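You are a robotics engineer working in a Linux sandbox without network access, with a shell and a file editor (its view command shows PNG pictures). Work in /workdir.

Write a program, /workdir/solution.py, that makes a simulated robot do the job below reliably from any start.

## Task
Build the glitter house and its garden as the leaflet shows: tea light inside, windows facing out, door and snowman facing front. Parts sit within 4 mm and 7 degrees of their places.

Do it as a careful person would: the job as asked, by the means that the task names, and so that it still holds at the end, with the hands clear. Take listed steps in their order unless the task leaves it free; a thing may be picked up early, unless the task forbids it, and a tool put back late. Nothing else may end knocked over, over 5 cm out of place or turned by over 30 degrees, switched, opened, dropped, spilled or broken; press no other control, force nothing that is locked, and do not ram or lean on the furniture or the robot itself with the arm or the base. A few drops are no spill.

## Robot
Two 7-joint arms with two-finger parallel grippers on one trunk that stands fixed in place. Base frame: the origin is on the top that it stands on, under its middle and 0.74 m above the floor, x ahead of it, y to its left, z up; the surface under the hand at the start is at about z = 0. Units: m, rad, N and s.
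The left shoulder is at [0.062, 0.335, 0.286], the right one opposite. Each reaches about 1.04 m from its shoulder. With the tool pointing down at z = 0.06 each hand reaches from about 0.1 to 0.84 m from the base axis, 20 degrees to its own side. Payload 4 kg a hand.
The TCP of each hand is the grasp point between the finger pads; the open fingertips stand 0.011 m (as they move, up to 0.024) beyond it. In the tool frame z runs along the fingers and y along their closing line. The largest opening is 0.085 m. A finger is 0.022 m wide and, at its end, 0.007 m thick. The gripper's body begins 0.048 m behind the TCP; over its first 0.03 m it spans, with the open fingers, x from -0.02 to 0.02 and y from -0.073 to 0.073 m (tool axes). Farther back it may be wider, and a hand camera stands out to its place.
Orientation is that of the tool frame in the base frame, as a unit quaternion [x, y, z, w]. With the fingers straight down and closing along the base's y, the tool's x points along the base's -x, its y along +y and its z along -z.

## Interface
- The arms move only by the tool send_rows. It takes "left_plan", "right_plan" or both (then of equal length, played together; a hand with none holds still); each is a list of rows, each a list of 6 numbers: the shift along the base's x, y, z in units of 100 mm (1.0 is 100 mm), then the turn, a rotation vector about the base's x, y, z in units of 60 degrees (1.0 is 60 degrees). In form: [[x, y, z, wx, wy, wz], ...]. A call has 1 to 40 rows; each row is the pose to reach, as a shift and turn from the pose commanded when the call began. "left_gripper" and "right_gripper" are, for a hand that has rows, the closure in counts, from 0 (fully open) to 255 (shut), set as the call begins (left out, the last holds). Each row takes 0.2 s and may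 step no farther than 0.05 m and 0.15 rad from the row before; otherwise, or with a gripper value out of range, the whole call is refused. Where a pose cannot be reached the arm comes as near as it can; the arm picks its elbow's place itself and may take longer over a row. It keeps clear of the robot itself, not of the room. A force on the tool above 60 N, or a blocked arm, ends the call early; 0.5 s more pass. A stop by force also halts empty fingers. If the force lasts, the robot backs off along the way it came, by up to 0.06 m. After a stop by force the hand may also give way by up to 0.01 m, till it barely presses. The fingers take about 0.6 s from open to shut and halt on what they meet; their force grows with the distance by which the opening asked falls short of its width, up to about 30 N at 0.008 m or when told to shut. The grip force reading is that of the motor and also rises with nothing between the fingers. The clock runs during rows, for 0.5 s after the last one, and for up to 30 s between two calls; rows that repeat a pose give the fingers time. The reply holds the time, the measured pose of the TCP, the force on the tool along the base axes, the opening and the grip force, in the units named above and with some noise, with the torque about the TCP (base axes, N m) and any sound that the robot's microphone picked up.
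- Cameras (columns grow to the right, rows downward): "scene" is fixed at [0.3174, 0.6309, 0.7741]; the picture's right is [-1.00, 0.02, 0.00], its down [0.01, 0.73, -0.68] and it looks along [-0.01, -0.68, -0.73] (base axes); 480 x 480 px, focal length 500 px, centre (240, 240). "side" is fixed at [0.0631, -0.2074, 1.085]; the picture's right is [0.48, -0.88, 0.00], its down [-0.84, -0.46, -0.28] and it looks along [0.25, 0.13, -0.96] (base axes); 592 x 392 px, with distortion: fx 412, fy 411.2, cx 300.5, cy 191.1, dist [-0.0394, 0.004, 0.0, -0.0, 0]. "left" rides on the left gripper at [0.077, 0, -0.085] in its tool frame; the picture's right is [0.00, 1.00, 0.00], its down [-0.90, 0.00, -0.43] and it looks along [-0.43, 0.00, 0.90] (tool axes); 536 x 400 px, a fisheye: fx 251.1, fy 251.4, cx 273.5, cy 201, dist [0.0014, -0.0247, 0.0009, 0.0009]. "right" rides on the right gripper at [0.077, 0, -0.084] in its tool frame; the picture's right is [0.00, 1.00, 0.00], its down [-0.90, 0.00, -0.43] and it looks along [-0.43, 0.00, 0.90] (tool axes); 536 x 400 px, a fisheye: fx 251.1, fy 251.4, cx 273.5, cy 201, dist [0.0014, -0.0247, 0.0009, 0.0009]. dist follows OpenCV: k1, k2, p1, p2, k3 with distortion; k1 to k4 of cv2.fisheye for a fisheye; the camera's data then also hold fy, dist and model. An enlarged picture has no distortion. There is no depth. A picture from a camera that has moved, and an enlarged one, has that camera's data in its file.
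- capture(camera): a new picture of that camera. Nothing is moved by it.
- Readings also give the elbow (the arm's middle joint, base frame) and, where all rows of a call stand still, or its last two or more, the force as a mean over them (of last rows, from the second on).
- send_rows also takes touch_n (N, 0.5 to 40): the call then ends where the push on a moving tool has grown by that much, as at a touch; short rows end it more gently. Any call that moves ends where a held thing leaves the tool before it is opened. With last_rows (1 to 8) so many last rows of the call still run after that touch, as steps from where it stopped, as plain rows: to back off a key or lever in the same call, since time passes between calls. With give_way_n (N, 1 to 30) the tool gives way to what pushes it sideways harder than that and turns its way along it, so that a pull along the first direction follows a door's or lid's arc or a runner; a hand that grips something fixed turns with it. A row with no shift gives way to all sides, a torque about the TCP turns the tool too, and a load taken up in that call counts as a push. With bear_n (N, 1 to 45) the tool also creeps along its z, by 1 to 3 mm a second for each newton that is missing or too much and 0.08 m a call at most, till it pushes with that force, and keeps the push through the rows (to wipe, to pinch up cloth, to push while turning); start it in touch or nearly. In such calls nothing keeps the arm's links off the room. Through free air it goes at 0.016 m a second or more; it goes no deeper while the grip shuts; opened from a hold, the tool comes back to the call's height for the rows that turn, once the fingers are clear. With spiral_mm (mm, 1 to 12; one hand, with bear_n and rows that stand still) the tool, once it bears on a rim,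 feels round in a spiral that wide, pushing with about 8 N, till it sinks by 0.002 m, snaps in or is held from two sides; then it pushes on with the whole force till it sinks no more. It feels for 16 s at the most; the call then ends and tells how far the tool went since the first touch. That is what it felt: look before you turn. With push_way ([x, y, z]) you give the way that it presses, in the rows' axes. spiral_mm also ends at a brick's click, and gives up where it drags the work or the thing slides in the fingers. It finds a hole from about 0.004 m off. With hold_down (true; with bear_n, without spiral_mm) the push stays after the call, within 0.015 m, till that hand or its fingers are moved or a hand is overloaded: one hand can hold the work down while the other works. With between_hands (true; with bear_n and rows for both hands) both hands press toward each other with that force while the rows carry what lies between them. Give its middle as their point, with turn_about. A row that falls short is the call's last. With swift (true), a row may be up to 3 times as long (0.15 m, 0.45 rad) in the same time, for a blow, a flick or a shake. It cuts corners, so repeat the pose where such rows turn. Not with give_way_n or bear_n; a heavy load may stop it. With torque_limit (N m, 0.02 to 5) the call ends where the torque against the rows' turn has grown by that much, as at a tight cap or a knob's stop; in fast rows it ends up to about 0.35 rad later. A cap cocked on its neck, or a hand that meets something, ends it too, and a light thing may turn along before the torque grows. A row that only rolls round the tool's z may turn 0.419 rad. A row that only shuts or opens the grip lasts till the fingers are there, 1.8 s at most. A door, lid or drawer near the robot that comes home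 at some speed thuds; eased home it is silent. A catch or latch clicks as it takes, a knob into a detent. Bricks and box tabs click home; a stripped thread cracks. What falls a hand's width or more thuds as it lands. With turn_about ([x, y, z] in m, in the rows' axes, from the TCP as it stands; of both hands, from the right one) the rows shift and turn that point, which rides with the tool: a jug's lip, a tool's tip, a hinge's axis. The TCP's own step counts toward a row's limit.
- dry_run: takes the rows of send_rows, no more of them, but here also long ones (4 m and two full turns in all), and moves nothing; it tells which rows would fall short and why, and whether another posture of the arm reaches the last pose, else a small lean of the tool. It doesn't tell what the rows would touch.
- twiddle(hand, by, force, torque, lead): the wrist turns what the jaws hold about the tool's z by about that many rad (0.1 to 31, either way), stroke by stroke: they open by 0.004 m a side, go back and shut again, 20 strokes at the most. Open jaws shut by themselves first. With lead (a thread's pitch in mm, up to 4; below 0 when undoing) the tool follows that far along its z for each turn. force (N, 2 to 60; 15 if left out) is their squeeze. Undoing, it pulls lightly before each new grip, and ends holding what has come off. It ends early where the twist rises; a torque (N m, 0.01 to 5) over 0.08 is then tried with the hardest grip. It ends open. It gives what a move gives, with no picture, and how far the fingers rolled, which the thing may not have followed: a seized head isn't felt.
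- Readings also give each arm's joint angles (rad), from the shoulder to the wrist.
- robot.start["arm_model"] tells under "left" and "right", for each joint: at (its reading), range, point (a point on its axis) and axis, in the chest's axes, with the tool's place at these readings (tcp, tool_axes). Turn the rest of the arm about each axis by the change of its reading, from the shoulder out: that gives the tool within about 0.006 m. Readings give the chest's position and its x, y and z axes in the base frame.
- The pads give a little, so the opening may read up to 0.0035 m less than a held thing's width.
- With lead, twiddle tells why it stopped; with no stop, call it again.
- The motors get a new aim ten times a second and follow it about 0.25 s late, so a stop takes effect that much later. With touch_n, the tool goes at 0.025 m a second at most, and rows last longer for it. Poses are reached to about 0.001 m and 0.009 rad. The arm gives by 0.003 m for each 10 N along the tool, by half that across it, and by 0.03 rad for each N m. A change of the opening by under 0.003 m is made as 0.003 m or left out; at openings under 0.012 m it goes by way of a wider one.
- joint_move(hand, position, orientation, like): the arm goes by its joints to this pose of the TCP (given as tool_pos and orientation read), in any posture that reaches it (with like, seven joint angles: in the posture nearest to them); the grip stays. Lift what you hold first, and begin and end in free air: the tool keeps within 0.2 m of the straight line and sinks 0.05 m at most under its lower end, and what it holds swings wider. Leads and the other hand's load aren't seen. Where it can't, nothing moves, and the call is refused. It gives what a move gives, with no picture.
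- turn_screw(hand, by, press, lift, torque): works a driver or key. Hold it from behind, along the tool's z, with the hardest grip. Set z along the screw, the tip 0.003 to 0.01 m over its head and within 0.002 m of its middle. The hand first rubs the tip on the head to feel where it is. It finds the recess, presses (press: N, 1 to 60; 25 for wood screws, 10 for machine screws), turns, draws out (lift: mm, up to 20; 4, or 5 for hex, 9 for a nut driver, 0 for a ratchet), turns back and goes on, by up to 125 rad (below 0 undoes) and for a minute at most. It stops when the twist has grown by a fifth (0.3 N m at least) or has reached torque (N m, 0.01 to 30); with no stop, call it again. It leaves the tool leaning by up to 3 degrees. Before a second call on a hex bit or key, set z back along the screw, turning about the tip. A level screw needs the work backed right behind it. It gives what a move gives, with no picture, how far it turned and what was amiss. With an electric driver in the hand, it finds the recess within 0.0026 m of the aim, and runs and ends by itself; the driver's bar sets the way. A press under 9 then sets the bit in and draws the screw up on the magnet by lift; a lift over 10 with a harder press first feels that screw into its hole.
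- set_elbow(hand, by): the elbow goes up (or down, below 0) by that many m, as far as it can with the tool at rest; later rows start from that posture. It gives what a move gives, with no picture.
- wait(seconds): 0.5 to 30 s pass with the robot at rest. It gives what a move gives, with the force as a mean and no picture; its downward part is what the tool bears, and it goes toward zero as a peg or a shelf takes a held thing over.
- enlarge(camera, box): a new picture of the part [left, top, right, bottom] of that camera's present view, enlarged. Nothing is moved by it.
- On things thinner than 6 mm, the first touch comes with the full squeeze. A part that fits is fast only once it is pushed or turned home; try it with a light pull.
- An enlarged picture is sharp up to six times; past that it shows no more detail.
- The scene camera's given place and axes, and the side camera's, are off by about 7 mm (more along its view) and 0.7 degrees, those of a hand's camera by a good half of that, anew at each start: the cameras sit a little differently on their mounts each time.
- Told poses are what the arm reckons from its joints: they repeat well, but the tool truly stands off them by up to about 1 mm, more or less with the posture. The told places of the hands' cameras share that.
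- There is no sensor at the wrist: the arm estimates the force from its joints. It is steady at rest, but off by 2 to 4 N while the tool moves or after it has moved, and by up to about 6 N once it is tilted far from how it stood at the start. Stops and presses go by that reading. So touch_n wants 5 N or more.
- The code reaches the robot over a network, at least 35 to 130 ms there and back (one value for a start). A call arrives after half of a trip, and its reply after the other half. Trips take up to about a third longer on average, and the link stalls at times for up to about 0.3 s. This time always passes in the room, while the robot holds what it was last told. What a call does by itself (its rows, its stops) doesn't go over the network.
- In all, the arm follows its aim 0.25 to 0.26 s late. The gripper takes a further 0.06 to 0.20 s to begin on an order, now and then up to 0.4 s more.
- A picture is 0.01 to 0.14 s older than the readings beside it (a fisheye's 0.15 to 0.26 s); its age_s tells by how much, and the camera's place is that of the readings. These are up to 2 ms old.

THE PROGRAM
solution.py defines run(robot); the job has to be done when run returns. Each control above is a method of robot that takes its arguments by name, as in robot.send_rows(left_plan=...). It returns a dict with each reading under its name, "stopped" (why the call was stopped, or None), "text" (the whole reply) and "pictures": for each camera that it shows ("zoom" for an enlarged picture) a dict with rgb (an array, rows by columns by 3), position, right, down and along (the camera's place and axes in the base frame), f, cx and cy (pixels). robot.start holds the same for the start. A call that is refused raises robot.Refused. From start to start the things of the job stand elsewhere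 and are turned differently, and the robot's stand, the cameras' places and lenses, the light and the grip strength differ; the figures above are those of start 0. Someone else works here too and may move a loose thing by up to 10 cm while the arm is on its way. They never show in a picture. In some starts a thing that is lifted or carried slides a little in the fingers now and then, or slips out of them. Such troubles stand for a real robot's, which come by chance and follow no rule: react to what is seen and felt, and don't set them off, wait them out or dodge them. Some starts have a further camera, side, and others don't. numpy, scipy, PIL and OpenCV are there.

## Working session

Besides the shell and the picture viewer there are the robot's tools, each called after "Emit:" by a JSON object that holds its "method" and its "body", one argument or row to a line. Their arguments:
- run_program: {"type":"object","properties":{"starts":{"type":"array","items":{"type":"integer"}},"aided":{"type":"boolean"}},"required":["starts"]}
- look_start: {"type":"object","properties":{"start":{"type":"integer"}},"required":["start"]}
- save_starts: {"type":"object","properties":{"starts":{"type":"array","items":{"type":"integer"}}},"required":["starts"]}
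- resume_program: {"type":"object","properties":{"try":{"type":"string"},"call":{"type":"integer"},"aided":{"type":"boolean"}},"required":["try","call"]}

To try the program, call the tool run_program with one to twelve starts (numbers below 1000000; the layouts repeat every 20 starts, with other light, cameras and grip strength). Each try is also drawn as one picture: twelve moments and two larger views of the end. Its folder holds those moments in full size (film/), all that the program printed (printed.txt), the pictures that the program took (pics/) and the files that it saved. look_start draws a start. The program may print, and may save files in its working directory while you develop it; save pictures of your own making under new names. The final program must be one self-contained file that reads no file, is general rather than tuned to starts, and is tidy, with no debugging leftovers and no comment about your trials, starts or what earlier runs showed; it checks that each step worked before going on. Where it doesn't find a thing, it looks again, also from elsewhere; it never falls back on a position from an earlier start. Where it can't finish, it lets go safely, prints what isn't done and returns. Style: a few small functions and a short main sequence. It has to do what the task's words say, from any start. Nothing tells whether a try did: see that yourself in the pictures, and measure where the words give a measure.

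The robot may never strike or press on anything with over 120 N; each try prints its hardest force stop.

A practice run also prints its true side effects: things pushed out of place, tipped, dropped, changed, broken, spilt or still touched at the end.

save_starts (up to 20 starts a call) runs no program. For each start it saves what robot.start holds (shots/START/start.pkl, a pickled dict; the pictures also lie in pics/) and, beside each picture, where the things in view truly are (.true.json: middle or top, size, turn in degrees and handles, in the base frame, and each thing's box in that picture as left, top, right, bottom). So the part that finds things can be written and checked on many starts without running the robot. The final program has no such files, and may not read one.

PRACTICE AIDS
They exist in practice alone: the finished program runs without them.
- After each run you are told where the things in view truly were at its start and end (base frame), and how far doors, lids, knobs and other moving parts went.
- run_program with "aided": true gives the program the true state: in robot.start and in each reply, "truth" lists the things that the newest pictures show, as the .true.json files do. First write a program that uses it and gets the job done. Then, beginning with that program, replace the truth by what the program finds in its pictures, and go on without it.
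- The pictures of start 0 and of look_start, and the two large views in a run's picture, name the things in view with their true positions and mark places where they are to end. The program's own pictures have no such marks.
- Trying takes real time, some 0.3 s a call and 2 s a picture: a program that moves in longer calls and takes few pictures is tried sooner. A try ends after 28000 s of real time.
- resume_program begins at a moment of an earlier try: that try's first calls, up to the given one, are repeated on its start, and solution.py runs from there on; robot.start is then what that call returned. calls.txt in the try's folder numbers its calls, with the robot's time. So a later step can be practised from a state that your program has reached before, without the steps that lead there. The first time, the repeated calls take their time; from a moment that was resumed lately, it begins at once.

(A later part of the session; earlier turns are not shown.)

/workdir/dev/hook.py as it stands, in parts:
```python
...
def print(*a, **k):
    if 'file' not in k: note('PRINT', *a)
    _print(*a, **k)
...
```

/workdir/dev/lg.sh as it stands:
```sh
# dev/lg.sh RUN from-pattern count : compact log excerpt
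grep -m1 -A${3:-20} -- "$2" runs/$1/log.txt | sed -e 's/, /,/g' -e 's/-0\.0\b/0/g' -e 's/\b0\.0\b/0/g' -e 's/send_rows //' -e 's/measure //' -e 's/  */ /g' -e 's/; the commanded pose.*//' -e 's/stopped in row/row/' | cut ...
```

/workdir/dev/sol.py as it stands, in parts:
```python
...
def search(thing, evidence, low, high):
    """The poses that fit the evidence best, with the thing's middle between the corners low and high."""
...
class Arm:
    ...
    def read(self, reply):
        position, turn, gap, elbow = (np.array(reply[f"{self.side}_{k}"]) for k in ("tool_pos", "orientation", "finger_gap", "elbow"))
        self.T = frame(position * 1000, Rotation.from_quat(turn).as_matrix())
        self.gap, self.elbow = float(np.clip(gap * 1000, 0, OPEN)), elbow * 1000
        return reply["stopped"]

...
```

Emit:
{"method": "run_program", "body": {
  "starts": [36,38,25,21,37,39,23,28],
  "aided": true
}}

```text
start 36: the program ran to its end; ended at 312 s after 169 calls; force stops 0; side effects: none; picture: runs/015_start36/film.png
truly, at the start (base frame, m): snowy base middle [0.251, 0.078, 0.013], turned -93.0 degrees; battery tea light middle [0.155, 0.3, 0.037], turned -134.0 degrees; door wall middle [0.274, 0.445, 0.066], turned -90.0 degrees; back wall middle [0.33, 0.445, 0.066], turned -90.0 degrees; side wall middle [0.278, 0.333, 0.042], turned -90.0 degrees; side wall middle [0.33, 0.333, 0.042], turned -90.0 degrees; house roof middle [0.351, -0.276, 0.049], turned -32.0 degrees; green tree half middle [0.153, -0.127, 0.057], turned -90.0 degrees; teal tree half middle [0.265, -0.127, 0.057], turned -90.0 degrees; green tree half middle [0.209, -0.127, 0.057], turned -90.0 degrees; teal tree half middle [0.321, -0.127, 0.057], turned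 -90.0 degrees; picket fence middle [0.163, 0.445, 0.029], turned -90.0 degrees; picket fence middle [0.218, 0.445, 0.029], turned -90.0 degrees; snowman body middle [0.033, -0.251, 0.025], turned -125.0 degrees; snowman head middle [0.249, -0.348, 0.015], turned 20.0 degrees; street lamp middle [0.163, -0.283, 0.053], turned -90.0 degrees
truly, at the end (base frame, m): snowy base middle [0.251, 0.078, 0.013], turned -93.0 degrees; battery tea light middle [0.155, 0.3, 0.037], turned -134.0 degrees; door wall middle [0.274, 0.445, 0.066], turned -90.0 degrees; back wall middle [0.33, 0.445, 0.066], turned -90.0 degrees; side wall middle [0.278, 0.333, 0.042], turned -90.0 degrees; side wall middle [0.33, 0.333, 0.042], turned -90.0 degrees; house roof middle [0.351, -0.276, 0.049], turned -32.0 degrees; green tree half middle [0.153, -0.127, 0.057], turned -90.0 degrees; teal tree half middle [0.265, -0.127, 0.057], turned -90.0 degrees; green tree half middle [0.209, -0.127, 0.057], turned -90.0 degrees; teal tree half middle [0.321, -0.127, 0.057], turned -90.0 degrees; picket fence middle [0.163, 0.445, 0.029], turned -90.0 degrees; picket fence middle [0.218, 0.445, 0.029], turned -90.0 degrees; snowman body middle [0.033, -0.251, 0.025], turned -125.0 degrees; snowman head middle [0.249, -0.348, 0.015], turned 20.0 degrees; street lamp middle [0.163, -0.283, 0.053], turned -90.0 degrees
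Stopped, as the roof is nowhere to be seen. Not in place: tea light, back wall, door wall, left wall, right wall, roof, left green tree half, right green tree half, left teal tree half, right teal tree half, street lamp, snowman body, snowman head, left fence, right fence.

start 38: the program ran to its end; ended at 189 s after 83 calls; force stops 0; side effects: none; picture: runs/015_start38/film.png
truly, at the start (base frame, m): snowy base middle [0.25, 0.081, 0.013], turned -92.0 degrees; battery tea light middle [0.259, 0.237, 0.013], turned -19.0 degrees; door wall middle [0.324, 0.452, 0.066], turned -87.0 degrees; back wall middle [0.38, 0.455, 0.066], turned -87.0 degrees; side wall middle [0.333, 0.34, 0.042], turned -87.0 degrees; side wall middle [0.385, 0.343, 0.042], turned -87.0 degrees; house roof middle [0.444, -0.234, 0.049], turned 92.0 degrees; green tree half middle [0.203, -0.127, 0.057], turned -90.0 degrees; teal tree half middle [0.315, -0.127, 0.057], turned -90.0 degrees; green tree half middle [0.259, -0.127, 0.057], turned -90.0 degrees; teal tree half middle [0.371, -0.127, 0.057], turned -90.0 degrees; picket fence middle [0.213, 0.447, 0.029], turned -87.0 degrees; picket fence middle [0.268, 0.449, 0.029], turned -87.0 degrees; snowman body middle [0.246, -0.348, 0.025], turned 36.0 degrees; snowman head middle [0.162, -0.328, 0.015], turned -5.0 degrees; street lamp middle [0.213, -0.283, 0.053], turned -90.0 degrees
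truly, at the end (base frame, m): snowy base middle [0.25, 0.081, 0.013], turned -92.0 degrees; battery tea light middle [0.259, 0.237, 0.013], turned -19.0 degrees; door wall middle [0.324, 0.452, 0.066], turned -87.0 degrees; back wall middle [0.38, 0.455, 0.066], turned -87.0 degrees; side wall middle [0.333, 0.34, 0.042], turned -87.0 degrees; side wall middle [0.385, 0.343, 0.042], turned -87.0 degrees; house roof middle [0.444, -0.234, 0.049], turned 92.0 degrees; green tree half middle [0.203, -0.127, 0.057], turned -90.0 degrees; teal tree half middle [0.315, -0.127, 0.057], turned -90.0 degrees; green tree half middle [0.259, -0.127, 0.057], turned -90.0 degrees; teal tree half middle [0.371, -0.127, 0.057], turned -90.0 degrees; picket fence middle [0.213, 0.447, 0.029], turned -87.0 degrees; picket fence middle [0.268, 0.449, 0.029], turned -87.0 degrees; snowman body middle [0.246, -0.348, 0.025], turned 36.0 degrees; snowman head middle [0.162, -0.328, 0.015], turned -5.0 degrees; street lamp middle [0.213, -0.283, 0.053], turned -90.0 degrees
Stopped, as there is no way to grip the tea light. Not in place: tea light, back wall, door wall, left wall, right wall, roof, left green tree half, right green tree half, left teal tree half, right teal tree half, street lamp, snowman body, snowman head, left fence, right fence.

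start 25: the program ran to its end; ended at 1511 s after 708 calls; force stops 0; side effects: none; picture: runs/015_start25/film.png
truly, at the start (base frame, m): snowy base middle [0.353, 0.016, 0.013], turned -99.0 degrees; battery tea light middle [0.283, 0.233, 0.037], turned 90.0 degrees; door wall middle [0.374, 0.345, 0.066], turned -90.0 degrees; back wall middle [0.43, 0.345, 0.066], turned -90.0 degrees; side wall middle [0.378, 0.233, 0.042], turned -90.0 degrees; side wall middle [0.43, 0.233, 0.042], turned -90.0 degrees; house roof middle [0.429, -0.421, 0.049], turned -56.0 degrees; green tree half middle [0.253, -0.227, 0.057], turned -90.0 degrees; teal tree half middle [0.365, -0.227, 0.057], turned -90.0 degrees; green tree half middle [0.309, -0.227, 0.057], turned -90.0 degrees; teal tree half middle [0.421, -0.227, 0.057], turned -90.0 degrees; picket fence middle [0.263, 0.345, 0.029], turned -90.0 degrees; picket fence middle [0.318, 0.345, 0.029], turned -90.0 degrees; snowman body middle [0.479, -0.235, 0.015], turned -84.0 degrees; snowman head middle [0.182, -0.188, 0.015], turned -5.0 degrees; street lamp middle [0.263, -0.383, 0.053], turned -90.0 degrees
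truly, at the end (base frame, m): snowy base middle [0.366, 0.106, 0.023], turned -96.0 degrees; battery tea light middle [0.398, 0.101, 0.049], turned 170.0 degrees; door wall middle [0.361, 0.095, 0.082], turned -96.0 degrees; back wall middle [0.43, 0.087, 0.081], turned 84.0 degrees; side wall middle [0.403, 0.142, 0.056], turned 174.0 degrees; side wall middle [0.394, 0.057, 0.05], turned -6.0 degrees; house roof middle [0.402, 0.08, 0.128], turned -96.0 degrees; green tree half middle [0.187, -0.09, 0.023], turned -98.0 degrees; teal tree half middle [0.365, -0.227, 0.057], turned -90.0 degrees; green tree half middle [0.309, -0.227, 0.057], turned -90.0 degrees; teal tree half middle [0.421, -0.227, 0.057], turned -90.0 degrees; picket fence middle [0.262, 0.345, 0.029], turned -90.0 degrees; picket fence middle [0.317, 0.345, 0.029], turned -90.0 degrees; snowman body middle [0.479, -0.235, 0.015], turned -84.0 degrees; snowman head middle [0.182, -0.188, 0.015], turned -5.0 degrees; street lamp middle [0.263, -0.383, 0.053], turned -90.0 degrees
left green tree half: the arm fell short
left green tree half: the base is nowhere to be seen
left green tree half: the base is nowhere to be seen
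Stopped, as the left green tree half does not get to its place. Not in place: left green tree half, right green tree half, left teal tree half, right teal tree half, street lamp, snowman body, snowman head, left fence, right fence.

start 21: the program ran to its end; ended at 601 s after 274 calls; force stops 0; side effects: house front is still touched; picture: runs/015_start21/film.png
truly, at the start (base frame, m): snowy base middle [0.318, -0.05, 0.013], turned -80.0 degrees; battery tea light middle [0.241, 0.166, 0.037], turned 134.0 degrees; door wall middle [0.324, 0.295, 0.066], turned -90.0 degrees; back wall middle [0.38, 0.295, 0.066], turned -90.0 degrees; side wall middle [0.328, 0.183, 0.042], turned -90.0 degrees; side wall middle [0.38, 0.183, 0.042], turned -90.0 degrees; house roof middle [0.373, -0.46, 0.049], turned 58.0 degrees; green tree half middle [0.193, -0.271, 0.057], turned -91.0 degrees; teal tree half middle [0.305, -0.274, 0.057], turned -91.0 degrees; green tree half middle [0.249, -0.272, 0.057], turned -91.0 degrees; teal tree half middle [0.361, -0.275, 0.057], turned -91.0 degrees; picket fence middle [0.213, 0.295, 0.029], turned -90.0 degrees; picket fence middle [0.268, 0.295, 0.029], turned -90.0 degrees; snowman body middle [0.064, -0.448, 0.025], turned -97.0 degrees; snowman head middle [0.428, -0.383, 0.012], turned 94.0 degrees; street lamp middle [0.2, -0.427, 0.053], turned -91.0 degrees
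truly, at the end (base frame, m): snowy base middle [0.318, -0.05, 0.013], turned -80.0 degrees; battery tea light middle [0.349, -0.045, 0.04], turned 89.0 degrees; door wall middle [0.31, -0.052, 0.146], turned -80.0 degrees; back wall middle [0.382, -0.039, 0.067], turned 100.0 degrees; side wall middle [0.328, 0.183, 0.042], turned -90.0 degrees; side wall middle [0.38, 0.183, 0.042], turned -90.0 degrees; house roof middle [0.373, -0.46, 0.049], turned 58.0 degrees; green tree half middle [0.193, -0.271, 0.057], turned -91.0 degrees; teal tree half middle [0.305, -0.274, 0.057], turned -91.0 degrees; green tree half middle [0.249, -0.272, 0.057], turned -91.0 degrees; teal tree half middle [0.361, -0.275, 0.057], turned -91.0 degrees; picket fence middle [0.213, 0.295, 0.029], turned -90.0 degrees; picket fence middle [0.268, 0.295, 0.029], turned -90.0 degrees; snowman body middle [0.064, -0.448, 0.025], turned -97.0 degrees; snowman head middle [0.428, -0.383, 0.012], turned 94.0 degrees; street lamp middle [0.2, -0.427, 0.053], turned -91.0 degrees
door wall: no place to see the base from
door wall: no place to see the base from
door wall: no place to see the base from
door wall: no place to see the base from
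door wall: no place to see the base from
door wall: no place to see the base from
door wall: no place to see the base from
door wall: no place to see the base from
door wall: no place to see the base from
Stopped, as the door wall does not get to its place. Not in place: door wall, left wall, right wall, roof, left green tree half, right green tree half, left teal tree half, right teal tree half, street lamp, snowman body, snowman head, left fence, right fence.
The left hand is not clear, as there is no clear way.

start 37: the program ran to its end; ended at 1214 s after 681 calls; force stops 0; side effects: none; picture: runs/015_start37/film.png
truly, at the start (base frame, m): snowy base middle [0.276, 0.033, 0.013], turned -94.0 degrees; battery tea light middle [0.184, 0.213, 0.019], turned 171.0 degrees; door wall middle [0.324, 0.384, 0.066], turned -98.0 degrees; back wall middle [0.38, 0.376, 0.066], turned -98.0 degrees; side wall middle [0.313, 0.273, 0.042], turned -98.0 degrees; side wall middle [0.364, 0.265, 0.042], turned -98.0 degrees; house roof middle [0.454, -0.245, 0.049], turned 163.0 degrees; green tree half middle [0.202, -0.179, 0.057], turned -90.0 degrees; teal tree half middle [0.314, -0.178, 0.057], turned -90.0 degrees; green tree half middle [0.258, -0.179, 0.057], turned -90.0 degrees; teal tree half middle [0.37, -0.178, 0.057], turned -90.0 degrees; picket fence middle [0.215, 0.4, 0.029], turned -98.0 degrees; picket fence middle [0.269, 0.392, 0.029], turned -98.0 degrees; snowman body middle [0.165, -0.409, 0.025], turned 136.0 degrees; snowman head middle [0.314, -0.385, 0.015], turned -85.0 degrees; street lamp middle [0.212, -0.335, 0.053], turned -90.0 degrees
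truly, at the end (base frame, m): snowy base middle [0.276, 0.033, 0.013], turned -94.0 degrees; battery tea light middle [0.309, 0.03, 0.04], turned 145.0 degrees; door wall middle [0.27, 0.033, 0.067], turned -94.0 degrees; back wall middle [0.342, 0.028, 0.067], turned 86.0 degrees; side wall middle [0.312, 0.073, 0.043], turned 176.0 degrees; side wall middle [0.306, -0.012, 0.043], turned -4.0 degrees; house roof middle [0.308, 0.03, 0.115], turned -94.0 degrees; green tree half middle [0.202, -0.179, 0.057], turned -90.0 degrees; teal tree half middle [0.314, -0.178, 0.057], turned -90.0 degrees; green tree half middle [0.258, -0.179, 0.057], turned -90.0 degrees; teal tree half middle [0.37, -0.178, 0.057], turned -90.0 degrees; picket fence middle [0.214, 0.399, 0.029], turned -98.0 degrees; picket fence middle [0.269, 0.392, 0.029], turned -98.0 degrees; snowman body middle [0.165, -0.409, 0.025], turned 136.0 degrees; snowman head middle [0.314, -0.385, 0.015], turned -85.0 degrees; street lamp middle [0.212, -0.335, 0.053], turned -90.0 degrees
Stopped, as the left green tree half does not get to its place. Not in place: left green tree half, right green tree half, left teal tree half, right teal tree half, street lamp, snowman body, snowman head, left fence, right fence.

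start 39: the program ran to its end; ended at 2162 s after 1243 calls; force stops 0; side effects: none; picture: runs/015_start39/film.png
truly, at the start (base frame, m): snowy base middle [0.255, -0.006, 0.013], turned -100.0 degrees; battery tea light middle [0.166, 0.198, 0.037], turned -161.0 degrees; door wall middle [0.274, 0.345, 0.066], turned -90.0 degrees; back wall middle [0.33, 0.345, 0.066], turned -90.0 degrees; side wall middle [0.278, 0.233, 0.042], turned -90.0 degrees; side wall middle [0.33, 0.233, 0.042], turned -90.0 degrees; house roof middle [0.272, -0.433, 0.051], turned -172.0 degrees; green tree half middle [0.154, -0.226, 0.057], turned -87.0 degrees; teal tree half middle [0.266, -0.221, 0.057], turned -87.0 degrees; green tree half middle [0.21, -0.223, 0.057], turned -87.0 degrees; teal tree half middle [0.322, -0.218, 0.057], turned -87.0 degrees; picket fence middle [0.163, 0.345, 0.029], turned -90.0 degrees; picket fence middle [0.218, 0.345, 0.029], turned -90.0 degrees; snowman body middle [0.1, 0.046, 0.025], turned 114.0 degrees; snowman head middle [0.167, -0.443, 0.015], turned -7.0 degrees; street lamp middle [0.171, -0.381, 0.053], turned -87.0 degrees
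truly, at the end (base frame, m): snowy base middle [0.255, -0.006, 0.013], turned -100.0 degrees; battery tea light middle [0.288, -0.012, 0.04], turned 133.0 degrees; door wall middle [0.248, -0.005, 0.066], turned -100.0 degrees; back wall middle [0.32, -0.018, 0.067], turned 80.0 degrees; side wall middle [0.294, 0.03, 0.043], turned 170.0 degrees; side wall middle [0.28, -0.054, 0.043], turned -10.0 degrees; house roof middle [0.287, -0.012, 0.115], turned -100.0 degrees; green tree half middle [0.312, 0.085, 0.058], turned -100.0 degrees; teal tree half middle [0.312, 0.085, 0.058], turned -10.0 degrees; green tree half middle [0.272, -0.11, 0.058], turned -100.0 degrees; teal tree half middle [0.271, -0.11, 0.058], turned -10.0 degrees; picket fence middle [0.163, 0.345, 0.029], turned -90.0 degrees; picket fence middle [0.218, 0.345, 0.029], turned -90.0 degrees; snowman body middle [0.234, 0.103, 0.037], turned 0.0 degrees; snowman head middle [0.167, -0.443, 0.015], turned -7.0 degrees; street lamp middle [0.216, -0.068, 0.054], turned -100.0 degrees
snowman body: stopped in row 5 (right hand): the held thing left the tool; the commanded pose is now the measured one
snowman body: the snowman body is nowhere to be seen
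snowman body: the snowman body is nowhere to be seen
snowman body: the snowman body is nowhere to be seen
snowman body: no place to see the snowman body from
snowman body: no place to see the snowman body from
snowman body: no place to see the snowman body from
snowman body: no place to see the snowman body from
snowman body: no place to see the snowman body from
snowman body: no place to see the snowman body from
Stopped, as the snowman body does not get to its place. Not in place: snowman body, snowman head, left fence, right fence.

start 23: the program ran to its end; ended at 1599 s after 904 calls; force stops 0; side effects: none; picture: runs/015_start23/film.png
truly, at the start (base frame, m): snowy base middle [0.37, -0.002, 0.013], turned -91.0 degrees; battery tea light middle [0.279, 0.19, 0.037], turned -97.0 degrees; door wall middle [0.384, 0.344, 0.066], turned -91.0 degrees; back wall middle [0.44, 0.344, 0.066], turned -91.0 degrees; side wall middle [0.386, 0.232, 0.042], turned -91.0 degrees; side wall middle [0.438, 0.232, 0.042], turned -91.0 degrees; house roof middle [0.396, -0.37, 0.059], turned -132.0 degrees; green tree half middle [0.253, -0.227, 0.057], turned -90.0 degrees; teal tree half middle [0.365, -0.227, 0.057], turned -90.0 degrees; green tree half middle [0.309, -0.227, 0.057], turned -90.0 degrees; teal tree half middle [0.421, -0.227, 0.057], turned -90.0 degrees; picket fence middle [0.273, 0.346, 0.029], turned -91.0 degrees; picket fence middle [0.328, 0.345, 0.029], turned -91.0 degrees; snowman body middle [0.066, -0.192, 0.025], turned -136.0 degrees; snowman head middle [0.169, -0.153, 0.015], turned 36.0 degrees; street lamp middle [0.263, -0.383, 0.053], turned -90.0 degrees
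truly, at the end (base frame, m): snowy base middle [0.37, -0.002, 0.013], turned -91.0 degrees; battery tea light middle [0.402, -0.003, 0.04], turned 1.0 degrees; door wall middle [0.365, -0.002, 0.067], turned -91.0 degrees; back wall middle [0.437, -0.004, 0.067], turned 89.0 degrees; side wall middle [0.402, 0.039, 0.043], turned 179.0 degrees; side wall middle [0.401, -0.046, 0.043], turned -1.0 degrees; house roof middle [0.403, -0.003, 0.115], turned -91.0 degrees; green tree half middle [0.412, 0.097, 0.058], turned -91.0 degrees; teal tree half middle [0.365, -0.227, 0.057], turned -90.0 degrees; green tree half middle [0.309, -0.227, 0.057], turned -90.0 degrees; teal tree half middle [0.421, -0.227, 0.057], turned -90.0 degrees; picket fence middle [0.273, 0.346, 0.029], turned -91.0 degrees; picket fence middle [0.328, 0.345, 0.029], turned -91.0 degrees; snowman body middle [0.066, -0.192, 0.025], turned -136.0 degrees; snowman head middle [0.169, -0.153, 0.015], turned 36.0 degrees; street lamp middle [0.263, -0.383, 0.053], turned -90.0 degrees
Stopped, as the right green tree half does not get to its place. Not in place: right green tree half, left teal tree half, right teal tree half, street lamp, snowman body, snowman head, left fence, right fence.

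start 28: the program ran to its end; ended at 1191 s after 714 calls; force stops 0; side effects: none; picture: runs/015_start28/film.png
truly, at the start (base frame, m): snowy base middle [0.348, 0.043, 0.013], turned -81.0 degrees; battery tea light middle [0.247, 0.281, 0.037], turned 158.0 degrees; door wall middle [0.378, 0.389, 0.066], turned -95.0 degrees; back wall middle [0.433, 0.384, 0.066], turned -95.0 degrees; side wall middle [0.371, 0.277, 0.042], turned -95.0 degrees; side wall middle [0.423, 0.272, 0.042], turned -95.0 degrees; house roof middle [0.36, -0.355, 0.049], turned -86.0 degrees; green tree half middle [0.249, -0.183, 0.057], turned -86.0 degrees; teal tree half middle [0.361, -0.176, 0.057], turned -86.0 degrees; green tree half middle [0.305, -0.18, 0.057], turned -86.0 degrees; teal tree half middle [0.417, -0.172, 0.057], turned -86.0 degrees; picket fence middle [0.267, 0.399, 0.029], turned -95.0 degrees; picket fence middle [0.322, 0.394, 0.029], turned -95.0 degrees; snowman body middle [0.157, -0.094, 0.025], turned -70.0 degrees; snowman head middle [0.194, -0.016, 0.015], turned -27.0 degrees; street lamp middle [0.269, -0.338, 0.053], turned -86.0 degrees
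truly, at the end (base frame, m): snowy base middle [0.348, 0.043, 0.013], turned -81.0 degrees; battery tea light middle [0.379, 0.048, 0.04], turned -169.0 degrees; door wall middle [0.342, 0.042, 0.067], turned -81.0 degrees; back wall middle [0.413, 0.054, 0.067], turned 99.0 degrees; side wall middle [0.373, 0.09, 0.043], turned -171.0 degrees; side wall middle [0.387, 0.006, 0.043], turned 9.0 degrees; house roof middle [0.379, 0.048, 0.115], turned -80.0 degrees; green tree half middle [0.249, -0.183, 0.057], turned -86.0 degrees; teal tree half middle [0.361, -0.176, 0.057], turned -86.0 degrees; green tree half middle [0.305, -0.18, 0.057], turned -86.0 degrees; teal tree half middle [0.417, -0.172, 0.057], turned -86.0 degrees; picket fence middle [0.267, 0.399, 0.029], turned -95.0 degrees; picket fence middle [0.322, 0.394, 0.029], turned -95.0 degrees; snowman body middle [0.157, -0.094, 0.025], turned -70.0 degrees; snowman head middle [0.194, -0.016, 0.015], turned -27.0 degrees; street lamp middle [0.269, -0.338, 0.053], turned -86.0 degrees
door wall: the arm fell short
Stopped, as the left green tree half does not get to its place. Not in place: left green tree half, right green tree half, left teal tree half, right teal tree half, street lamp, snowman body, snowman head, left fence, right fence.
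```

```bash
cd /workdir; bash dev/lg.sh 015_start37 "install roof" 14 200; echo; bash dev/lg.sh 015_start23 "install left green" 9 200; echo; grep -h "camera" runs/015_*/log.txt | cut -c12-100 | head -16; grep -c WIDE runs/015_*/log.txt
```

```text
 346 573.3 install roof DONE off [1.0,0.2]
 352 583.9 choose left green tree half left on base lean 0/0 grip [0,0,83.0]
 356 591.4 #54 check tree rack 0.41 | left green tree half 0.78 d[-1.0,2.8,0,-0.1,-0.1,0] true[1.0,-4.1,0] y-90.0/-90 t0/0.1
 356 591.4 #54 check!WIDE tree rack 0.41 | left green tree half 0.78 d[-1.0,2.8,0,-0.1,-0.1,0] true[1.0,-4.1,0] y-90.0/-90 t0/0.1
 356 591.4 pick RAISED Lost left green tree half
 365 607.2 spot tree rack 0.30 [286.9,-247.7,0,0,0,-89.2]
 368 611.4 fit_closely #55 examine tree rack 0.14 1v True col 0.98 [287.0,-247.1,0,0,0,-89.4] 
 371 618.8 fit_closely #56 examine tree rack 0.23 2v True col 0.88 [286.4,-247.1,0,0,0,-89.5] 
 371 618.8 find_again tree rack
 378 634.6 spot left green tree half 0.51 [201.3,-179.3,6.0,0,0,-89.5]
 381 637.5 fit_closely #57 examine left green tree half 0.92 1v True col 0.79 [202.1,-179.9,6.2,-0.4,-0.3,-89.7] true[-0.1,0.5,-0.2] y-90.0/-90 t0/0.4
 385 646.3 fit_closely #58 examine left green tree half 0.93 2v True col 0.86 [201.7,-179.6,6.4,0,-0.1,-89.3] true[0.3,0.5,-0.4] y-90.0/-89 t0/0.1
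 385 646.3 find_again left green tree half
 388 651.2 choose left green tree half left on base lean 0/0 grip [0,0,83.0]
 392 658.9 #59 check tree rack 0.00 | left green tree half 0.95 d[-0.5,-1.4,0.1,-0.3,-0.2,0.2] true[1.5,-0.1,-0.5] y-90.0/-89 t0/0.3

 391 663.3 install left green tree half DONE off [0.9,0.4]
 398 680.7 choose right green tree half right on base lean 15/15 grip [0,0,85.0]
 402 689.1 #61 check tree rack 0.26 | right green tree half 0.91 d[-1.7,0.2,0,0.3,0,-0.4] true[-0.4,-4.2,0] y-90.0/-90 t0/0.3
 402 689.1 #61 check!WIDE tree rack 0.21 | right green tree half 0.80 d[-1.5,-0.2,0,0,0,-0.3] true[-0.2,-4.0,-0.1] y-90.0/-90 t0/0
 402 689.1 pick RAISED Lost right green tree half
 408 699.3 spot tree rack 0.24 [339.0,-294.9,0,0,0,-90.0]
 411 703.5 fit_closely #62 examine tree rack 0.13 1v True col 0.75 [338.7,-295.2,0,0,0,-89.9] 
 414 711.1 fit_closely #63 examine tree rack 0.19 2v True col 0.86 [338.5,-294.7,0,0,0,-89.9] 
 414 711.1 find_again tree rack
 420 726.6 spot right green tree half 0.40 [309.9,-226.3,6.0,0,0,-89.9]

 camera [-4.2, 1.5, 1.2, 0.0, 0.0, -0.0] 0.86
 camera [2.0, 1.8, 4.7, 0.0, -0.0, -0.0] 0.78
 camera [-4.3, 3.1, 1.4, 0.0, 0.0, -0.0] 0.76
 camera [-4.3, 1.4, 3.2, -0.0, 0.0, 0.0] 0.83
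 camera [-3.5, 2.8, 6.9, 0.0, -0.0, 0.0] 0.84
 camera [7.8, 3.1, -0.1, -0.0, 0.0, 0.0] 0.8
 camera [2.3, -0.9, -5.7, 0.0, 0.0, 0.0] 0.81
 camera [-5.1, 3.2, 1.8, -0.0, 0.0, 0.0] 0.81
 camera [0.5, -0.4, 5.4, 0.0, -0.0, 0.0] 0.79
 camera [2.2, -3.2, 0.5, 0.0, 0.0, 0.0] 0.78
 camera [-4.3, -1.6, -0.5, -0.0, 0.0, 0.0] 0.83
 camera [-3.0, 0.2, 4.9, 0.0, 0.0, -0.0] 0.8
 camera [1.4, -2.2, -3.3, 0.0, 0.0, 0.0] 0.81
 camera [1.8, 1.1, -3.6, 0.0, -0.0, 0.0] 0.77
 camera [1.7, -0.7, 4.8, 0.0, 0.0, -0.0] 0.82
 camera [0.1, 3.4, 7.8, -0.0, -0.0, 0.0] 0.8
runs/015_start21/log.txt:0
runs/015_start23/log.txt:12
runs/015_start25/log.txt:6
runs/015_start28/log.txt:12
runs/015_start36/log.txt:0
runs/015_start37/log.txt:11
runs/015_start38/log.txt:0
runs/015_start39/log.txt:5
```

```bash
cd /workdir; bash dev/lg.sh 015_start21 "install back wall" 34 215 | cut -c6-
```

```text
270.5 install back wall DONE off [1.6,0.5]
280.7 choose door wall left on base lean 15/15 grip [0,0,101.0]
288.0 #25 check wall rack 0.73 | door wall 0.97 d[0.7,-0.3,0,-0.1,0.2,0] true[0.5,-0.2,0.4] y-90.0/-90 t0/0.2
293.4 left gap 2.8 F [1.1,-1.1,0] z 120.7 
295.0 pick door wall
300.0 #26 check base 0.89 d[0.1,-0.6,0,0,0,0.1] true[1.1,0.2,-0.7] y-80.0/-80 t0/0.1
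313.6 #27 base 0.89 true[0.2,-0.5,-0.6] | door wall 0.79 d[0.8,0,-0.3,0,-0.3,0] true[0.2,-1.3,0.3] y-80.0/-80 t0/0.4 seat[1.3,-1.1,19.5,0,-0.4,0.2]
317.6 left gap 2.8 F [-0.3,-1.6,0.3] z 135.3 row 5 (left hand): the force on the tool changed by as much as was asked
319.0 left gap 2.8 F [-0.3,-1.4,0.2] z 135.5 
319.0 #28 base 0.89 true[0.6,-0.3,-0.6] | door wall 0.81 d[-0.1,0,-0.2,0,0,0] true[0.4,-0.4,-0.1] y-80.0/-80 t0/0.1 seat[0.1,1.2,12.9,0,0.1,-0.2]
320.8 #29 base 0.89 true[0.2,-0.4,-0.5] | door wall 0.78 d[0.1,0,0,0,-0.1,0] true[0.1,-1.0,0] y-80.0/-80 t0/0.3 seat[-0.3,1.5,19.9,0.2,0,-0.3]
324.9 left gap 2.8 F [-0.5,-2.2,-0.4] z 135.3 row 5 (left hand): the force on the tool changed by as much as was asked
326.2 left gap 2.8 F [-0.5,-2.2,-0.5] z 135.3 
326.2 #30 base 0.88 true[0.7,-0.4,-0.6] | door wall 0.79 d[0,0,0.1,0,0,0] true[0.6,-0.9,0] y-80.0/-80 t0/0.3 seat[2.0,0.9,12.9,0,-0.2,0.2]
328.0 #31 base 0.89 true[0.5,-0.4,-0.5] | door wall 0.79 d[0,0,-0.3,0,-0.1,0] true[0.4,-0.7,0.8] y-80.0/-80 t0/0.3 seat[0.6,1.1,20.2,0.2,0.3,0.3]
330.6 #32 base 0.88 true[0.5,-0.1,-0.4] | door wall 0.76 d[0.3,0,0.3,0,-0.1,0] true[0.2,-0.5,0.2] y-80.0/-80 t1/0.6 seat[-1.0,-0.9,20.7,-0.4,-0.3,-0.3]
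334.9 left gap 2.8 F [-1.2,-0.4,-1.2] z 134.6 row 6 (left hand): the force on the tool changed by as much as was asked
336.2 left gap 2.8 F [-1.5,-1.8,-1.0] z 134.8 
336.2 #33 base 0.88 true[0.6,-0.4,-0.6] | door wall 0.80 d[0.2,0,-0.4,0,-0.1,0] true[0.6,-1.2,0.8] y-80.0/-80 t0/0.4 seat[-0.6,0.4,12.0,0.2,-0.1,0.3]
338.0 #34 base 0.88 true[0.6,-0.2,-0.5] | door wall 0.84 d[0.2,0,-0.1,0,-0.1,0] true[0.4,-0.8,-0.1] y-80.0/-80 t0/0.3 seat[-1.4,0.6,20.0,0.2,0,0.3]
342.1 left gap 2.8 F [1.0,-0.1,1.2] z 135.6 row 5 (left hand): the force on the tool changed by as much as was asked
343.4 left gap 2.8 F [1.0,-0.2,0.9] z 135.6 
343.4 #35 base 0.89 true[0.7,-0.3,-0.6] | door wall 0.80 d[-0.3,0,0.2,0,0.1,0] true[0.3,-1.0,0.9] y-80.0/-80 t0/0.2 seat[0.7,1.4,12.9,0.2,0,-0.3]
345.2 #36 base 0.89 true[0.7,-0.4,-0.6] | door wall 0.77 d[-0.1,0,0.1,0,-0.1,0] true[0.4,-1.3,0.4] y-80.0/-80 t0/0.3 seat[-0.5,1.6,19.4,0.2,-0.1,-0.3]
347.8 #37 base 0.89 true[0.7,-0.2,-0.6] | door wall 0.82 d[0.4,0,-0.1,0,0,0] true[-0.2,-1.1,0] y-80.0/-80 t0/0.3 seat[0,-1.5,19.8,-0.3,0,0.2]
351.8 left gap 2.8 F [-0.2,-2.8,2.6] z 135.5 row 5 (left hand): the force on the tool changed by as much as was asked
353.2 left gap 2.8 F [0,-2.9,1.9] z 135.7 
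353.2 #38 base 0.89 true[0.6,-0.3,-0.6] | door wall 0.84 d[0.1,0,-0.1,0,0,0] true[-0.2,-0.4,0.8] y-80.0/-80 t0/0.1 seat[-0.2,-1.4,13.0,-0.1,0.1,-0.1]
354.9 lower RAISED Lost base
357.7 place RAISED Lost base
359.0 left gap 2.8 F [-0.3,-1.1,-0.3] z 201.5 
361.6 find_again RAISED Trouble no place to see the base from
361.6 PRINT door wall: no place to see the base from
385.7 left gap 2.8 F [-0.2,-1.1,-0.2] z 201.5 
387.6 find_again RAISED Trouble no place to see the base from
```

```bash
cd /workdir; bash dev/lg.sh 015_start25 "install roof" 60 190 | cut -c6- | grep -v "^.\{6\} *joint_move" | head -48
```

```text
515.3 install roof DONE off [0.8,0.1]
522.5 choose left green tree half left on base lean 0/0 grip [0,0,83.0]
530.4 #46 check tree rack 0.40 | left green tree half 0.76 d[0.8,1.8,-0.1,0,0.1,0] true[0.8,-2.9,0.1] y-90.0/-90 t0/0.1
530.4 #46 check!WIDE tree rack 0.40 | left green tree half 0.76 d[0.8,1.8,-0.1,0,0.1,0] true[0.8,-2.9,0.1] y-90.0/-90 t0/0.1
530.4 pick RAISED Lost left green tree half
547.5 spot tree rack 0.32 [338.8,-295.5,0,0,0,-89.8]
552.1 fit_closely #47 examine tree rack 0.11 1v True col 0.98 [337.8,-294.7,0,0,0,-89.9] 
559.8 fit_closely #48 examine tree rack 0.23 2v True col 0.88 [338.1,-294.5,0,0,0,-89.8] 
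559.8 find_again tree rack
572.9 spot left green tree half 0.70 [253.3,-226.3,6.0,0,0,-89.8]
579.0 fit_closely #49 examine left green tree half 0.92 1v True col 0.88 [253.1,-226.3,6.0,-0.1,-0.1,-89.7] true[-0.1,-0.9,0] y-90.0/-90 t0/0.1
596.2 fit_closely #50 examine left green tree half 0.94 2v True col 0.89 [252.9,-226.8,6.4,0,0.2,90.2] true[0,-0.3,-0.4] y-90.0/90 t0/0.2
596.2 find_again left green tree half
608.6 choose left green tree half left on base lean 0/0 grip [0,0,83.0]
618.0 #51 check tree rack 0.34 | left green tree half 0.95 d[2.1,0.6,0.1,-0.3,-0.1,-0.5] true[0.8,-2.3,-0.5] y-90.0/90 t0/0.2
618.0 #51 check!WIDE tree rack 0.37 | left green tree half 0.94 d[2.1,0.6,0.1,-0.3,-0.1,-0.5] true[0.8,-2.3,-0.5] y-90.0/90 t0/0.2
618.0 pick RAISED Lost left green tree half
634.7 spot tree rack 0.31 [337.6,-293.7,0,0,0,-90.5]
639.6 fit_closely #52 examine tree rack 0.13 1v True col 0.96 [337.9,-294.5,0,0,0,-89.9] 
646.9 fit_closely #53 examine tree rack 0.24 2v True col 0.88 [337.8,-294.3,0,0,0,-89.9] 
646.9 find_again tree rack
660.3 spot left green tree half 0.72 [253.2,-225.9,6.0,0,0,-89.9]
666.3 fit_closely #54 examine left green tree half 0.9 1v True col 0.88 [253.0,-226.4,5.9,-0.2,-0.1,-89.8] true[0,-0.8,0.1] y-90.0/-90 t0/0.2
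683.4 fit_closely #55 examine left green tree half 0.92 2v True col 0.90 [253.0,-226.9,6.4,0,0.2,90.2] true[-0.1,-0.2,-0.4] y-90.0/90 t0/0.2
683.4 find_again left green tree half
695.6 choose left green tree half left on base lean 0/0 grip [0,0,83.0]
703.5 #56 check tree rack 0.38 | left green tree half 0.68 d[1.6,1.5,0.1,0.1,0,0.6] true[1.3,-1.8,-0.4] y-90.0/91 t0/0.3
703.5 #56 check!WIDE tree rack 0.40 | left green tree half 0.67 d[1.7,0.8,0.1,-0.3,0,0] true[0.9,-1.9,-0.4] y-90.0/90 t0/0.2
703.5 pick RAISED Lost left green tree half
720.1 spot tree rack 0.31 [338.0,-293.7,0,0,0,-90.3]
725.1 fit_closely #57 examine tree rack 0.16 1v True col 0.96 [337.9,-294.7,0,0,0,-89.9] 
732.2 fit_closely #58 examine tree rack 0.25 2v True col 0.87 [337.8,-294.3,0,0,0,-89.9] 
732.2 find_again tree rack
745.8 spot left green tree half 0.69 [253.2,-225.9,6.0,0,0,-89.9]
751.9 fit_closely #59 examine left green tree half 0.91 1v True col 0.88 [253.0,-226.4,6.1,-0.1,-0.1,-89.7] true[0,-0.7,-0.1] y-90.0/-90 t0/0.2
772.8 fit_closely #60 examine left green tree half 0.93 2v True col 0.90 [253.0,-226.8,6.4,0,0.2,90.2] true[-0.1,-0.4,-0.4] y-90.0/90 t0/0.2
772.8 find_again left green tree half
785.3 choose left green tree half left on base lean 0/0 grip [0,0,83.0]
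794.6 #61 check tree rack 0.41 | left green tree half 0.94 d[1.5,0.9,0.1,-0.2,-0.1,-0.5] true[1.0,-1.8,-0.5] y-90.0/90 t0/0.1
794.6 #61 check!WIDE tree rack 0.41 | left green tree half 0.94 d[1.5,0.9,0.1,-0.2,-0.1,-0.5] true[1.0,-1.8,-0.5] y-90.0/90 t0/0.1
794.6 pick RAISED Lost left green tree half
810.8 spot tree rack 0.32 [337.7,-295.2,0,0,0,-89.9]
815.5 fit_closely #62 examine tree rack 0.11 1v True col 0.96 [337.8,-294.7,0,0,0,-89.9] 
822.6 fit_closely #63 examine tree rack 0.21 2v True col 0.88 [337.7,-294.3,0,0,0,-89.9] 
822.6 find_again tree rack
835.5 spot left green tree half 0.68 [253.0,-226.0,6.0,0,0,-89.9]
841.5 fit_closely #64 examine left green tree half 0.92 1v True col 0.87 [253.2,-226.4,5.9,-0.1,-0.2,-89.7] true[-0.1,-0.8,0.1] y-90.0/-90 t0/0.2
858.7 fit_closely #65 examine left green tree half 0.94 2v True col 0.90 [252.9,-226.8,6.3,0,0.2,90.2] true[0,-0.4,-0.3] y-90.0/90 t0/0.2
```

```bash
cd /workdir; cat > dev/catch.py <<'E'
import re,sys,glob,collections
tot=collections.Counter(); 
for f in sorted(glob.glob(f'/workdir/runs/{sys.argv[1]}*/log.txt')):
    L=open(f).read().split('\n'); out=[]; prev=None; touch=None
    for l in L:
        m=re.search(r'measure.*\| ([a-z ]+) [01]\.\d\d d.*seat\[(.*)\]',l)
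        if m:
            v=[float(x) for x in m.group(2).split(',')]; name=m.group(1); short=name.split()[-1] if 'tree' not in name else name.split()[1]
            if touch is not None and prev and prev[0]==name and v[2]<17:
                ok=v[2]<2.5; tot[short,ok]+=1
                if not ok: out.append(f"{short}({v[0]},{v[1]},h{v[2]})")
            prev=(name,v); touch=None
        elif 'send_rows' in l and ' gap ' in l and prev and prev[1][2]>4: touch=l
    print(f[-19:-8],' '.join(out))
print({k:(tot[k,True],tot[k,False]) for k in dict.fromkeys(a for a,_ in tot)})
E
python3 dev/catch.py 015; python3 dev/catch.py 013
```

```text
015_start21 wall(-1.0,0.7,h11.3) wall(0.1,1.2,h12.9) wall(2.0,0.9,h12.9) wall(-0.6,0.4,h12.0) wall(0.7,1.4,h12.9) wall(-0.2,-1.4,h13.0)
015_start23 wall(0.4,0.8,h13.1) wall(2.1,-0.3,h12.8)
015_start25 wall(0.0,-0.1,h11.2)
015_start28 wall(0.7,-0.2,h11.7) wall(0.9,-0.1,h12.2) wall(0.1,0.9,h13.0)
015_start36 
015_start37 roof(-0.4,1.8,h4.4) roof(-0.1,0.4,h4.8) roof(-1.3,2.2,h4.8)
015_start38 
015_start39 green(0.5,0.4,h12.0) green(1.3,-0.2,h12.7) teal(-0.1,1.2,h13.8) teal(0.4,-0.5,h13.2) lamp(1.3,-0.4,h12.5) lamp(0.1,-0.9,h12.0)
{'light': (6, 0), 'wall': (22, 12), 'roof': (5, 3), 'green': (4, 2), 'teal': (2, 2), 'lamp': (1, 2)}
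/013_start1 wall(-1.2,0.4,h11.7) wall(-0.9,-0.7,h11.4) wall(-0.8,-0.8,h11.9) wall(0.3,-0.6,h10.7) wall(-0.7,-1.0,h11.6) wall(0.4,0.7,h11.0) wall(-1.2,-0.4,h11.2) wall(1.8,0.8,h10.3) wall(-0.5,-1.0,h11.7) wall(1.6,0.5,h10.2) wall(0.5,-0.7,h11.2) wall(0.1,1.1,h10.8) wall(-0.4,1.1,h11.2) wall(-0.1,0.7,h10.5) wall(-0.7,0.6,h10.4) wall(-0.0,0.5,h11.5) wall(1.6,0.3,h11.8) wall(-0.6,1.4,h16.9) roof(-0.0,1.2,h4.7) roof(-1.1,0.7,h5.5) green(1.0,-0.0,h12.8) green(0.4,-1.1,h11.7)
013_start13 green(-0.6,0.6,h13.9) green(0.7,-1.6,h13.4) green(0.9,-0.0,h13.9) green(-0.6,0.4,h13.8) green(0.1,0.1,h13.7) green(0.6,-1.5,h13.8) green(0.3,0.6,h13.8) green(-0.6,0.2,h13.8) green(1.5,0.3,h13.9) green(-0.3,0.1,h13.8) green(0.3,0.9,h13.7) green(-0.4,-1.5,h13.8) green(0.3,0.1,h13.8) green(0.7,0.4,h13.9) green(0.6,-0.2,h13.8) green(-1.4,-0.0,h13.7) green(0.0,1.4,h13.9) green(-0.0,-1.2,h13.9) green(-0.3,-0.3,h13.6) green(-0.1,0.3,h13.8) green(1.2,-0.1,h13.6) green(-1.3,-0.1,h13.8) green(-1.3,0.9,h13.6) green(0.4,-1.3,h13.9) green(0.1,-0.1,h13.7) green(0.2,0.1,h13.6) green(0.8,-0.4,h13.6) green(-0.5,1.2,h14.0) green(-0.2,1.6,h13.8) green(-0.7,-0.3,h13.5) green(0.5,-0.0,h13.6) green(0.7,-0.4,h13.5) green(1.4,0.6,h13.9) green(-1.2,0.3,h13.7) green(-0.7,-0.1,h13.5) green(0.7,-0.5,h13.6) green(0.1,-0.5,h13.5) green(1.0,-0.4,h13.7) green(-0.9,0.4,h13.8) green(0.4,0.8,h13.7) green(-0.6,-0.0,h13.6) green(-0.0,-1.6,h13.7) green(0.2,-0.4,h13.5) green(1.4,-0.1,h13.6) green(2.2,0.2,h13.6) green(0.3,-0.0,h13.7) green(0.7,-1.3,h13.5)
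/013_start3 teal(-0.3,-0.2,h12.4) fence(-0.8,0.1,h12.9) fence(-0.6,-0.4,h12.6) fence(1.8,-0.2,h11.4) fence(-1.1,-0.6,h13.3) fence(-0.8,-0.2,h13.0) fence(-0.5,0.1,h12.5) fence(0.6,-0.3,h12.6) fence(-0.4,0.2,h12.9) fence(0.7,0.0,h12.6) fence(-1.0,-0.0,h13.2) fence(-0.2,0.5,h13.1) fence(-0.7,-1.2,h13.0) fence(-0.1,-0.1,h12.6) fence(-0.2,-0.2,h12.7) fence(1.4,-0.5,h12.1) fence(-1.1,-0.1,h12.4) fence(1.0,0.5,h12.7) fence(0.2,-0.8,h13.0) fence(1.0,0.1,h12.8) fence(-0.0,-0.3,h13.0) fence(1.1,-0.2,h12.3) fence(-0.5,-0.3,h13.2) fence(-0.2,0.8,h12.9) fence(0.1,-1.4,h13.4) fence(0.2,0.1,h13.0) fence(0.4,0.3,h13.2) fence(1.1,0.5,h12.9) fence(-0.8,-0.0,h13.6) fence(-0.6,1.0,h13.0) fence(-0.5,-1.1,h13.4) fence(0.5,0.7,h13.0) fence(-0.8,-0.1,h13.3) fence(1.1,0.4,h12.8) fence(-1.1,-0.3,h13.5) fence(-0.2,1.0,h12.9) fence(-0.8,-0.5,h13.0) fence(-0.2,0.2,h13.3) fence(-0.5,0.1,h13.2) fence(-0.0,-0.5,h13.3) fence(-1.4,1.0,h13.0) fence(-0.5,0.4,h13.2) fence(-0.9,-1.0,h13.1) fence(-1.0,0.2,h12.9) fence(-0.1,-0.4,h13.0) fence(1.1,0.5,h12.9) fence(-1.6,0.9,h13.0) fence(-0.4,0.9,h12.9) fence(0.0,-0.4,h13.3)
/013_start7 wall(0.1,0.6,h11.2) wall(-0.1,0.7,h11.3) wall(1.2,0.2,h12.0) wall(0.3,-0.1,h11.9) wall(1.1,-0.3,h11.8) wall(0.3,0.6,h11.8) wall(0.0,0.1,h11.9) wall(-0.3,-1.1,h12.2) wall(-0.6,-1.0,h12.3) lamp(0.4,0.3,h11.9) lamp(0.2,-0.3,h11.5) fence(0.8,0.3,h7.6) fence(-1.4,-0.1,h13.3) fence(-2.0,-0.1,h5.2) fence(-1.0,0.2,h8.8) fence(-1.4,-0.2,h13.7) fence(-1.5,0.6,h9.7) fence(-0.5,0.1,h12.8) fence(-1.5,0.1,h10.4) fence(-0.4,0.1,h10.3) fence(1.1,0.0,h10.7) fence(-1.3,0.3,h13.4) fence(1.5,0.6,h12.2) fence(-0.4,-0.2,h13.3) fence(0.7,0.2,h11.7) fence(0.9,1.5,h13.1) fence(0.6,0.0,h11.9) fence(0.2,0.8,h13.2) fence(0.6,1.2,h12.8) fence(0.5,-1.5,h13.3) fence(1.1,0.4,h12.4) fence(0.6,-0.3,h13.6) fence(1.4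,-0.0,h12.8) fence(0.3,-0.3,h14.8) fence(0.9,0.8,h12.4) fence(0.7,-0.5,h13.5) fence(1.2,0.3,h13.1) fence(1.5,0.1,h12.8) fence(1.6,0.4,h12.1) fence(1.0,1.5,h14.3) fence(1.5,1.7,h13.3) fence(1.1,-0.2,h13.2) fence(0.7,-0.1,h15.0) fence(1.5,-0.1,h13.2) fence(2.3,0.6,h12.2) fence(1.2,-0.1,h14.4) fence(1.4,1.9,h15.4) fence(1.8,-0.6,h13.3) fence(1.4,0.7,h13.3) fence(1.6,0.3,h14.1) fence(2.5,0.3,h13.0) fence(0.8,0.6,h15.2) fence(1.6,2.5,h15.4) fence(0.9,0.1,h14.2) fence(1.9,0.5,h12.2) fence(1.4,1.3,h12.6) fence(2.2,0.3,h13.7) fence(-0.1,0.0,h15.1) fence(1.3,1.7,h13.7) fence(1.0,-1.3,h14.4)
/013_start8 wall(0.1,0.1,h11.4) wall(-0.1,0.0,h11.4) lamp(1.3,-0.6,h12.7) lamp(1.5,-0.5,h12.9) lamp(1.4,-0.8,h13.0) lamp(0.6,0.8,h12.5) lamp(1.4,1.3,h12.9) lamp(1.5,-0.0,h12.9) lamp(-1.6,0.3,h11.7) lamp(2.4,0.8,h13.5) lamp(1.4,0.6,h12.9) lamp(-1.2,-0.5,h12.2) lamp(-0.8,-0.5,h12.4) lamp(-0.3,-0.8,h12.0) lamp(-0.1,1.5,h12.6) lamp(0.6,0.3,h12.4) lamp(2.2,-0.3,h13.5) lamp(1.5,-0.1,h13.0) lamp(-0.6,0.2,h13.1) lamp(1.9,-1.0,h13.4) lamp(1.6,-0.5,h13.1) lamp(0.3,-1.3,h12.9) lamp(0.3,-0.6,h12.4) lamp(-2.0,0.4,h13.0) lamp(0.7,0.9,h12.6) lamp(0.6,-0.9,h12.8) lamp(-0.0,-0.6,h11.5) lamp(1.0,1.2,h11.6) lamp(1.5,-0.6,h11.6) lamp(-2.8,0.9,h10.4) lamp(-0.4,1.2,h11.8) lamp(1.4,-1.4,h8.6) lamp(0.5,-0.6,h7.1) lamp(-0.8,1.3,h10.4) lamp(0.8,0.4,h5.3) lamp(0.0,-0.6,h5.5) lamp(0.1,1.0,h13.7) lamp(1.1,-1.2,h5.0) lamp(-2.9,-0.1,h7.0) lamp(-1.6,0.6,h10.3) lamp(-0.5,-0.0,h11.5) lamp(-0.7,0.2,h13.5) lamp(-0.3,2.6,h13.1) lamp(-0.8,0.2,h15.1) lamp(-2.4,0.9,h16.7)
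{'light': (5, 0), 'wall': (24, 29), 'roof': (6, 2), 'green': (10, 49), 'teal': (8, 1), 'lamp': (3, 45), 'body': (3, 0), 'head': (2, 0), 'fence': (2, 97)}
```

```bash
cd /workdir; grep -E "#2[6-9] " runs/015_start21/log.txt | cut -c1-60; sed -n '160,176p' runs/015_start21/calls.txt | cut -c1-120; cat dev/exp_common.py | head -30; grep -n -i -E "spiral" runs/00*/printed.txt dev/exp*.py | head -5
```

```text
 178  300.0 #26 check base 0.89 d[0.1, -0.6, 0.0, 0.0, -0.0,
 184  313.6 #27 measure base 0.89 true[0.2, -0.5, -0.6] | do
 190  319.0 #28 measure base 0.89 true[0.6, -0.3, -0.6] | do
 193  320.8 #29 measure base 0.89 true[0.2, -0.4, -0.5] | do
160 270.6 s enlarge
161 271.2 s dry_run
162 275.9 s send_rows
163 277.1 s send_rows
164 277.1 s dry_run
165 280.7 s send_rows
166 281.1 s dry_run
167 281.1 s dry_run
168 286.5 s send_rows
169 288.0 s send_rows
170 288.1 s enlarge
171 289.2 s send_rows
172 291.0 s send_rows
173 291.9 s send_rows
174 293.4 s send_rows
175 295.0 s send_rows
176 295.3 s dry_run
def T(b,name,k=0):
    return sorted([t for t in b.truth if t['name']==name],key=lambda t:t['centre'][0])[k]
def loc(t,q):
    return np.array(t['centre'])+Rot.from_euler('z',t['yaw'],degrees=True).apply(np.array(q)/1000)
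def cnt(g): return int(np.clip(255*(1-g/85.6),0,255))
def tip(g): return (24.5-(57.15-np.sqrt(57.15**2-(g/2-6)**2)))/1000
def go(b,h,p,R,**k):
    p0,R0=b.cmd[h]; 
    y0=b.yaw[h]; y1=R[0]
    while abs(y1-y0)>120:
        y0+=np.sign(y1-y0)*100; b.move(h,b.cmd[h][0],down(y0))
    b.yaw[h]=y1
    return b.move(h,p,down(*R),**k)
def info(r,h): return f"pos {r[h+'_tool_pos']} F {r.get(h+'_mean force',r[h+'_force'])} M {r[h+'_moment']} gap {r[h+'_finger_gap']} gf {r[h+'_gripper_force']} "+' '.join(l for l in r['text'].split('\n') if 'sound' in l or 'hear' in l)
def pick(b,h,tp,w,yaw,pitch=0,op=25):
    p=np.array(tp)-down(yaw,pitch).apply([0,0,tip(w)])
    go(b,h,[p[0],p[1],0.26],(yaw,pitch),grip=cnt(op)); b.move(h,p+[0,0,0.03]); b.move(h,p,step=0.01,hold=1)
    r=b.move(h,p,grip=255,hold=4); print(' grip',info(r,h))
    r=b.move(h,p+[0,0,0.02],step=0.005,hold=2); print(' lift',info(r,h))
    b.move(h,[p[0],p[1],0.26])
    return p
```

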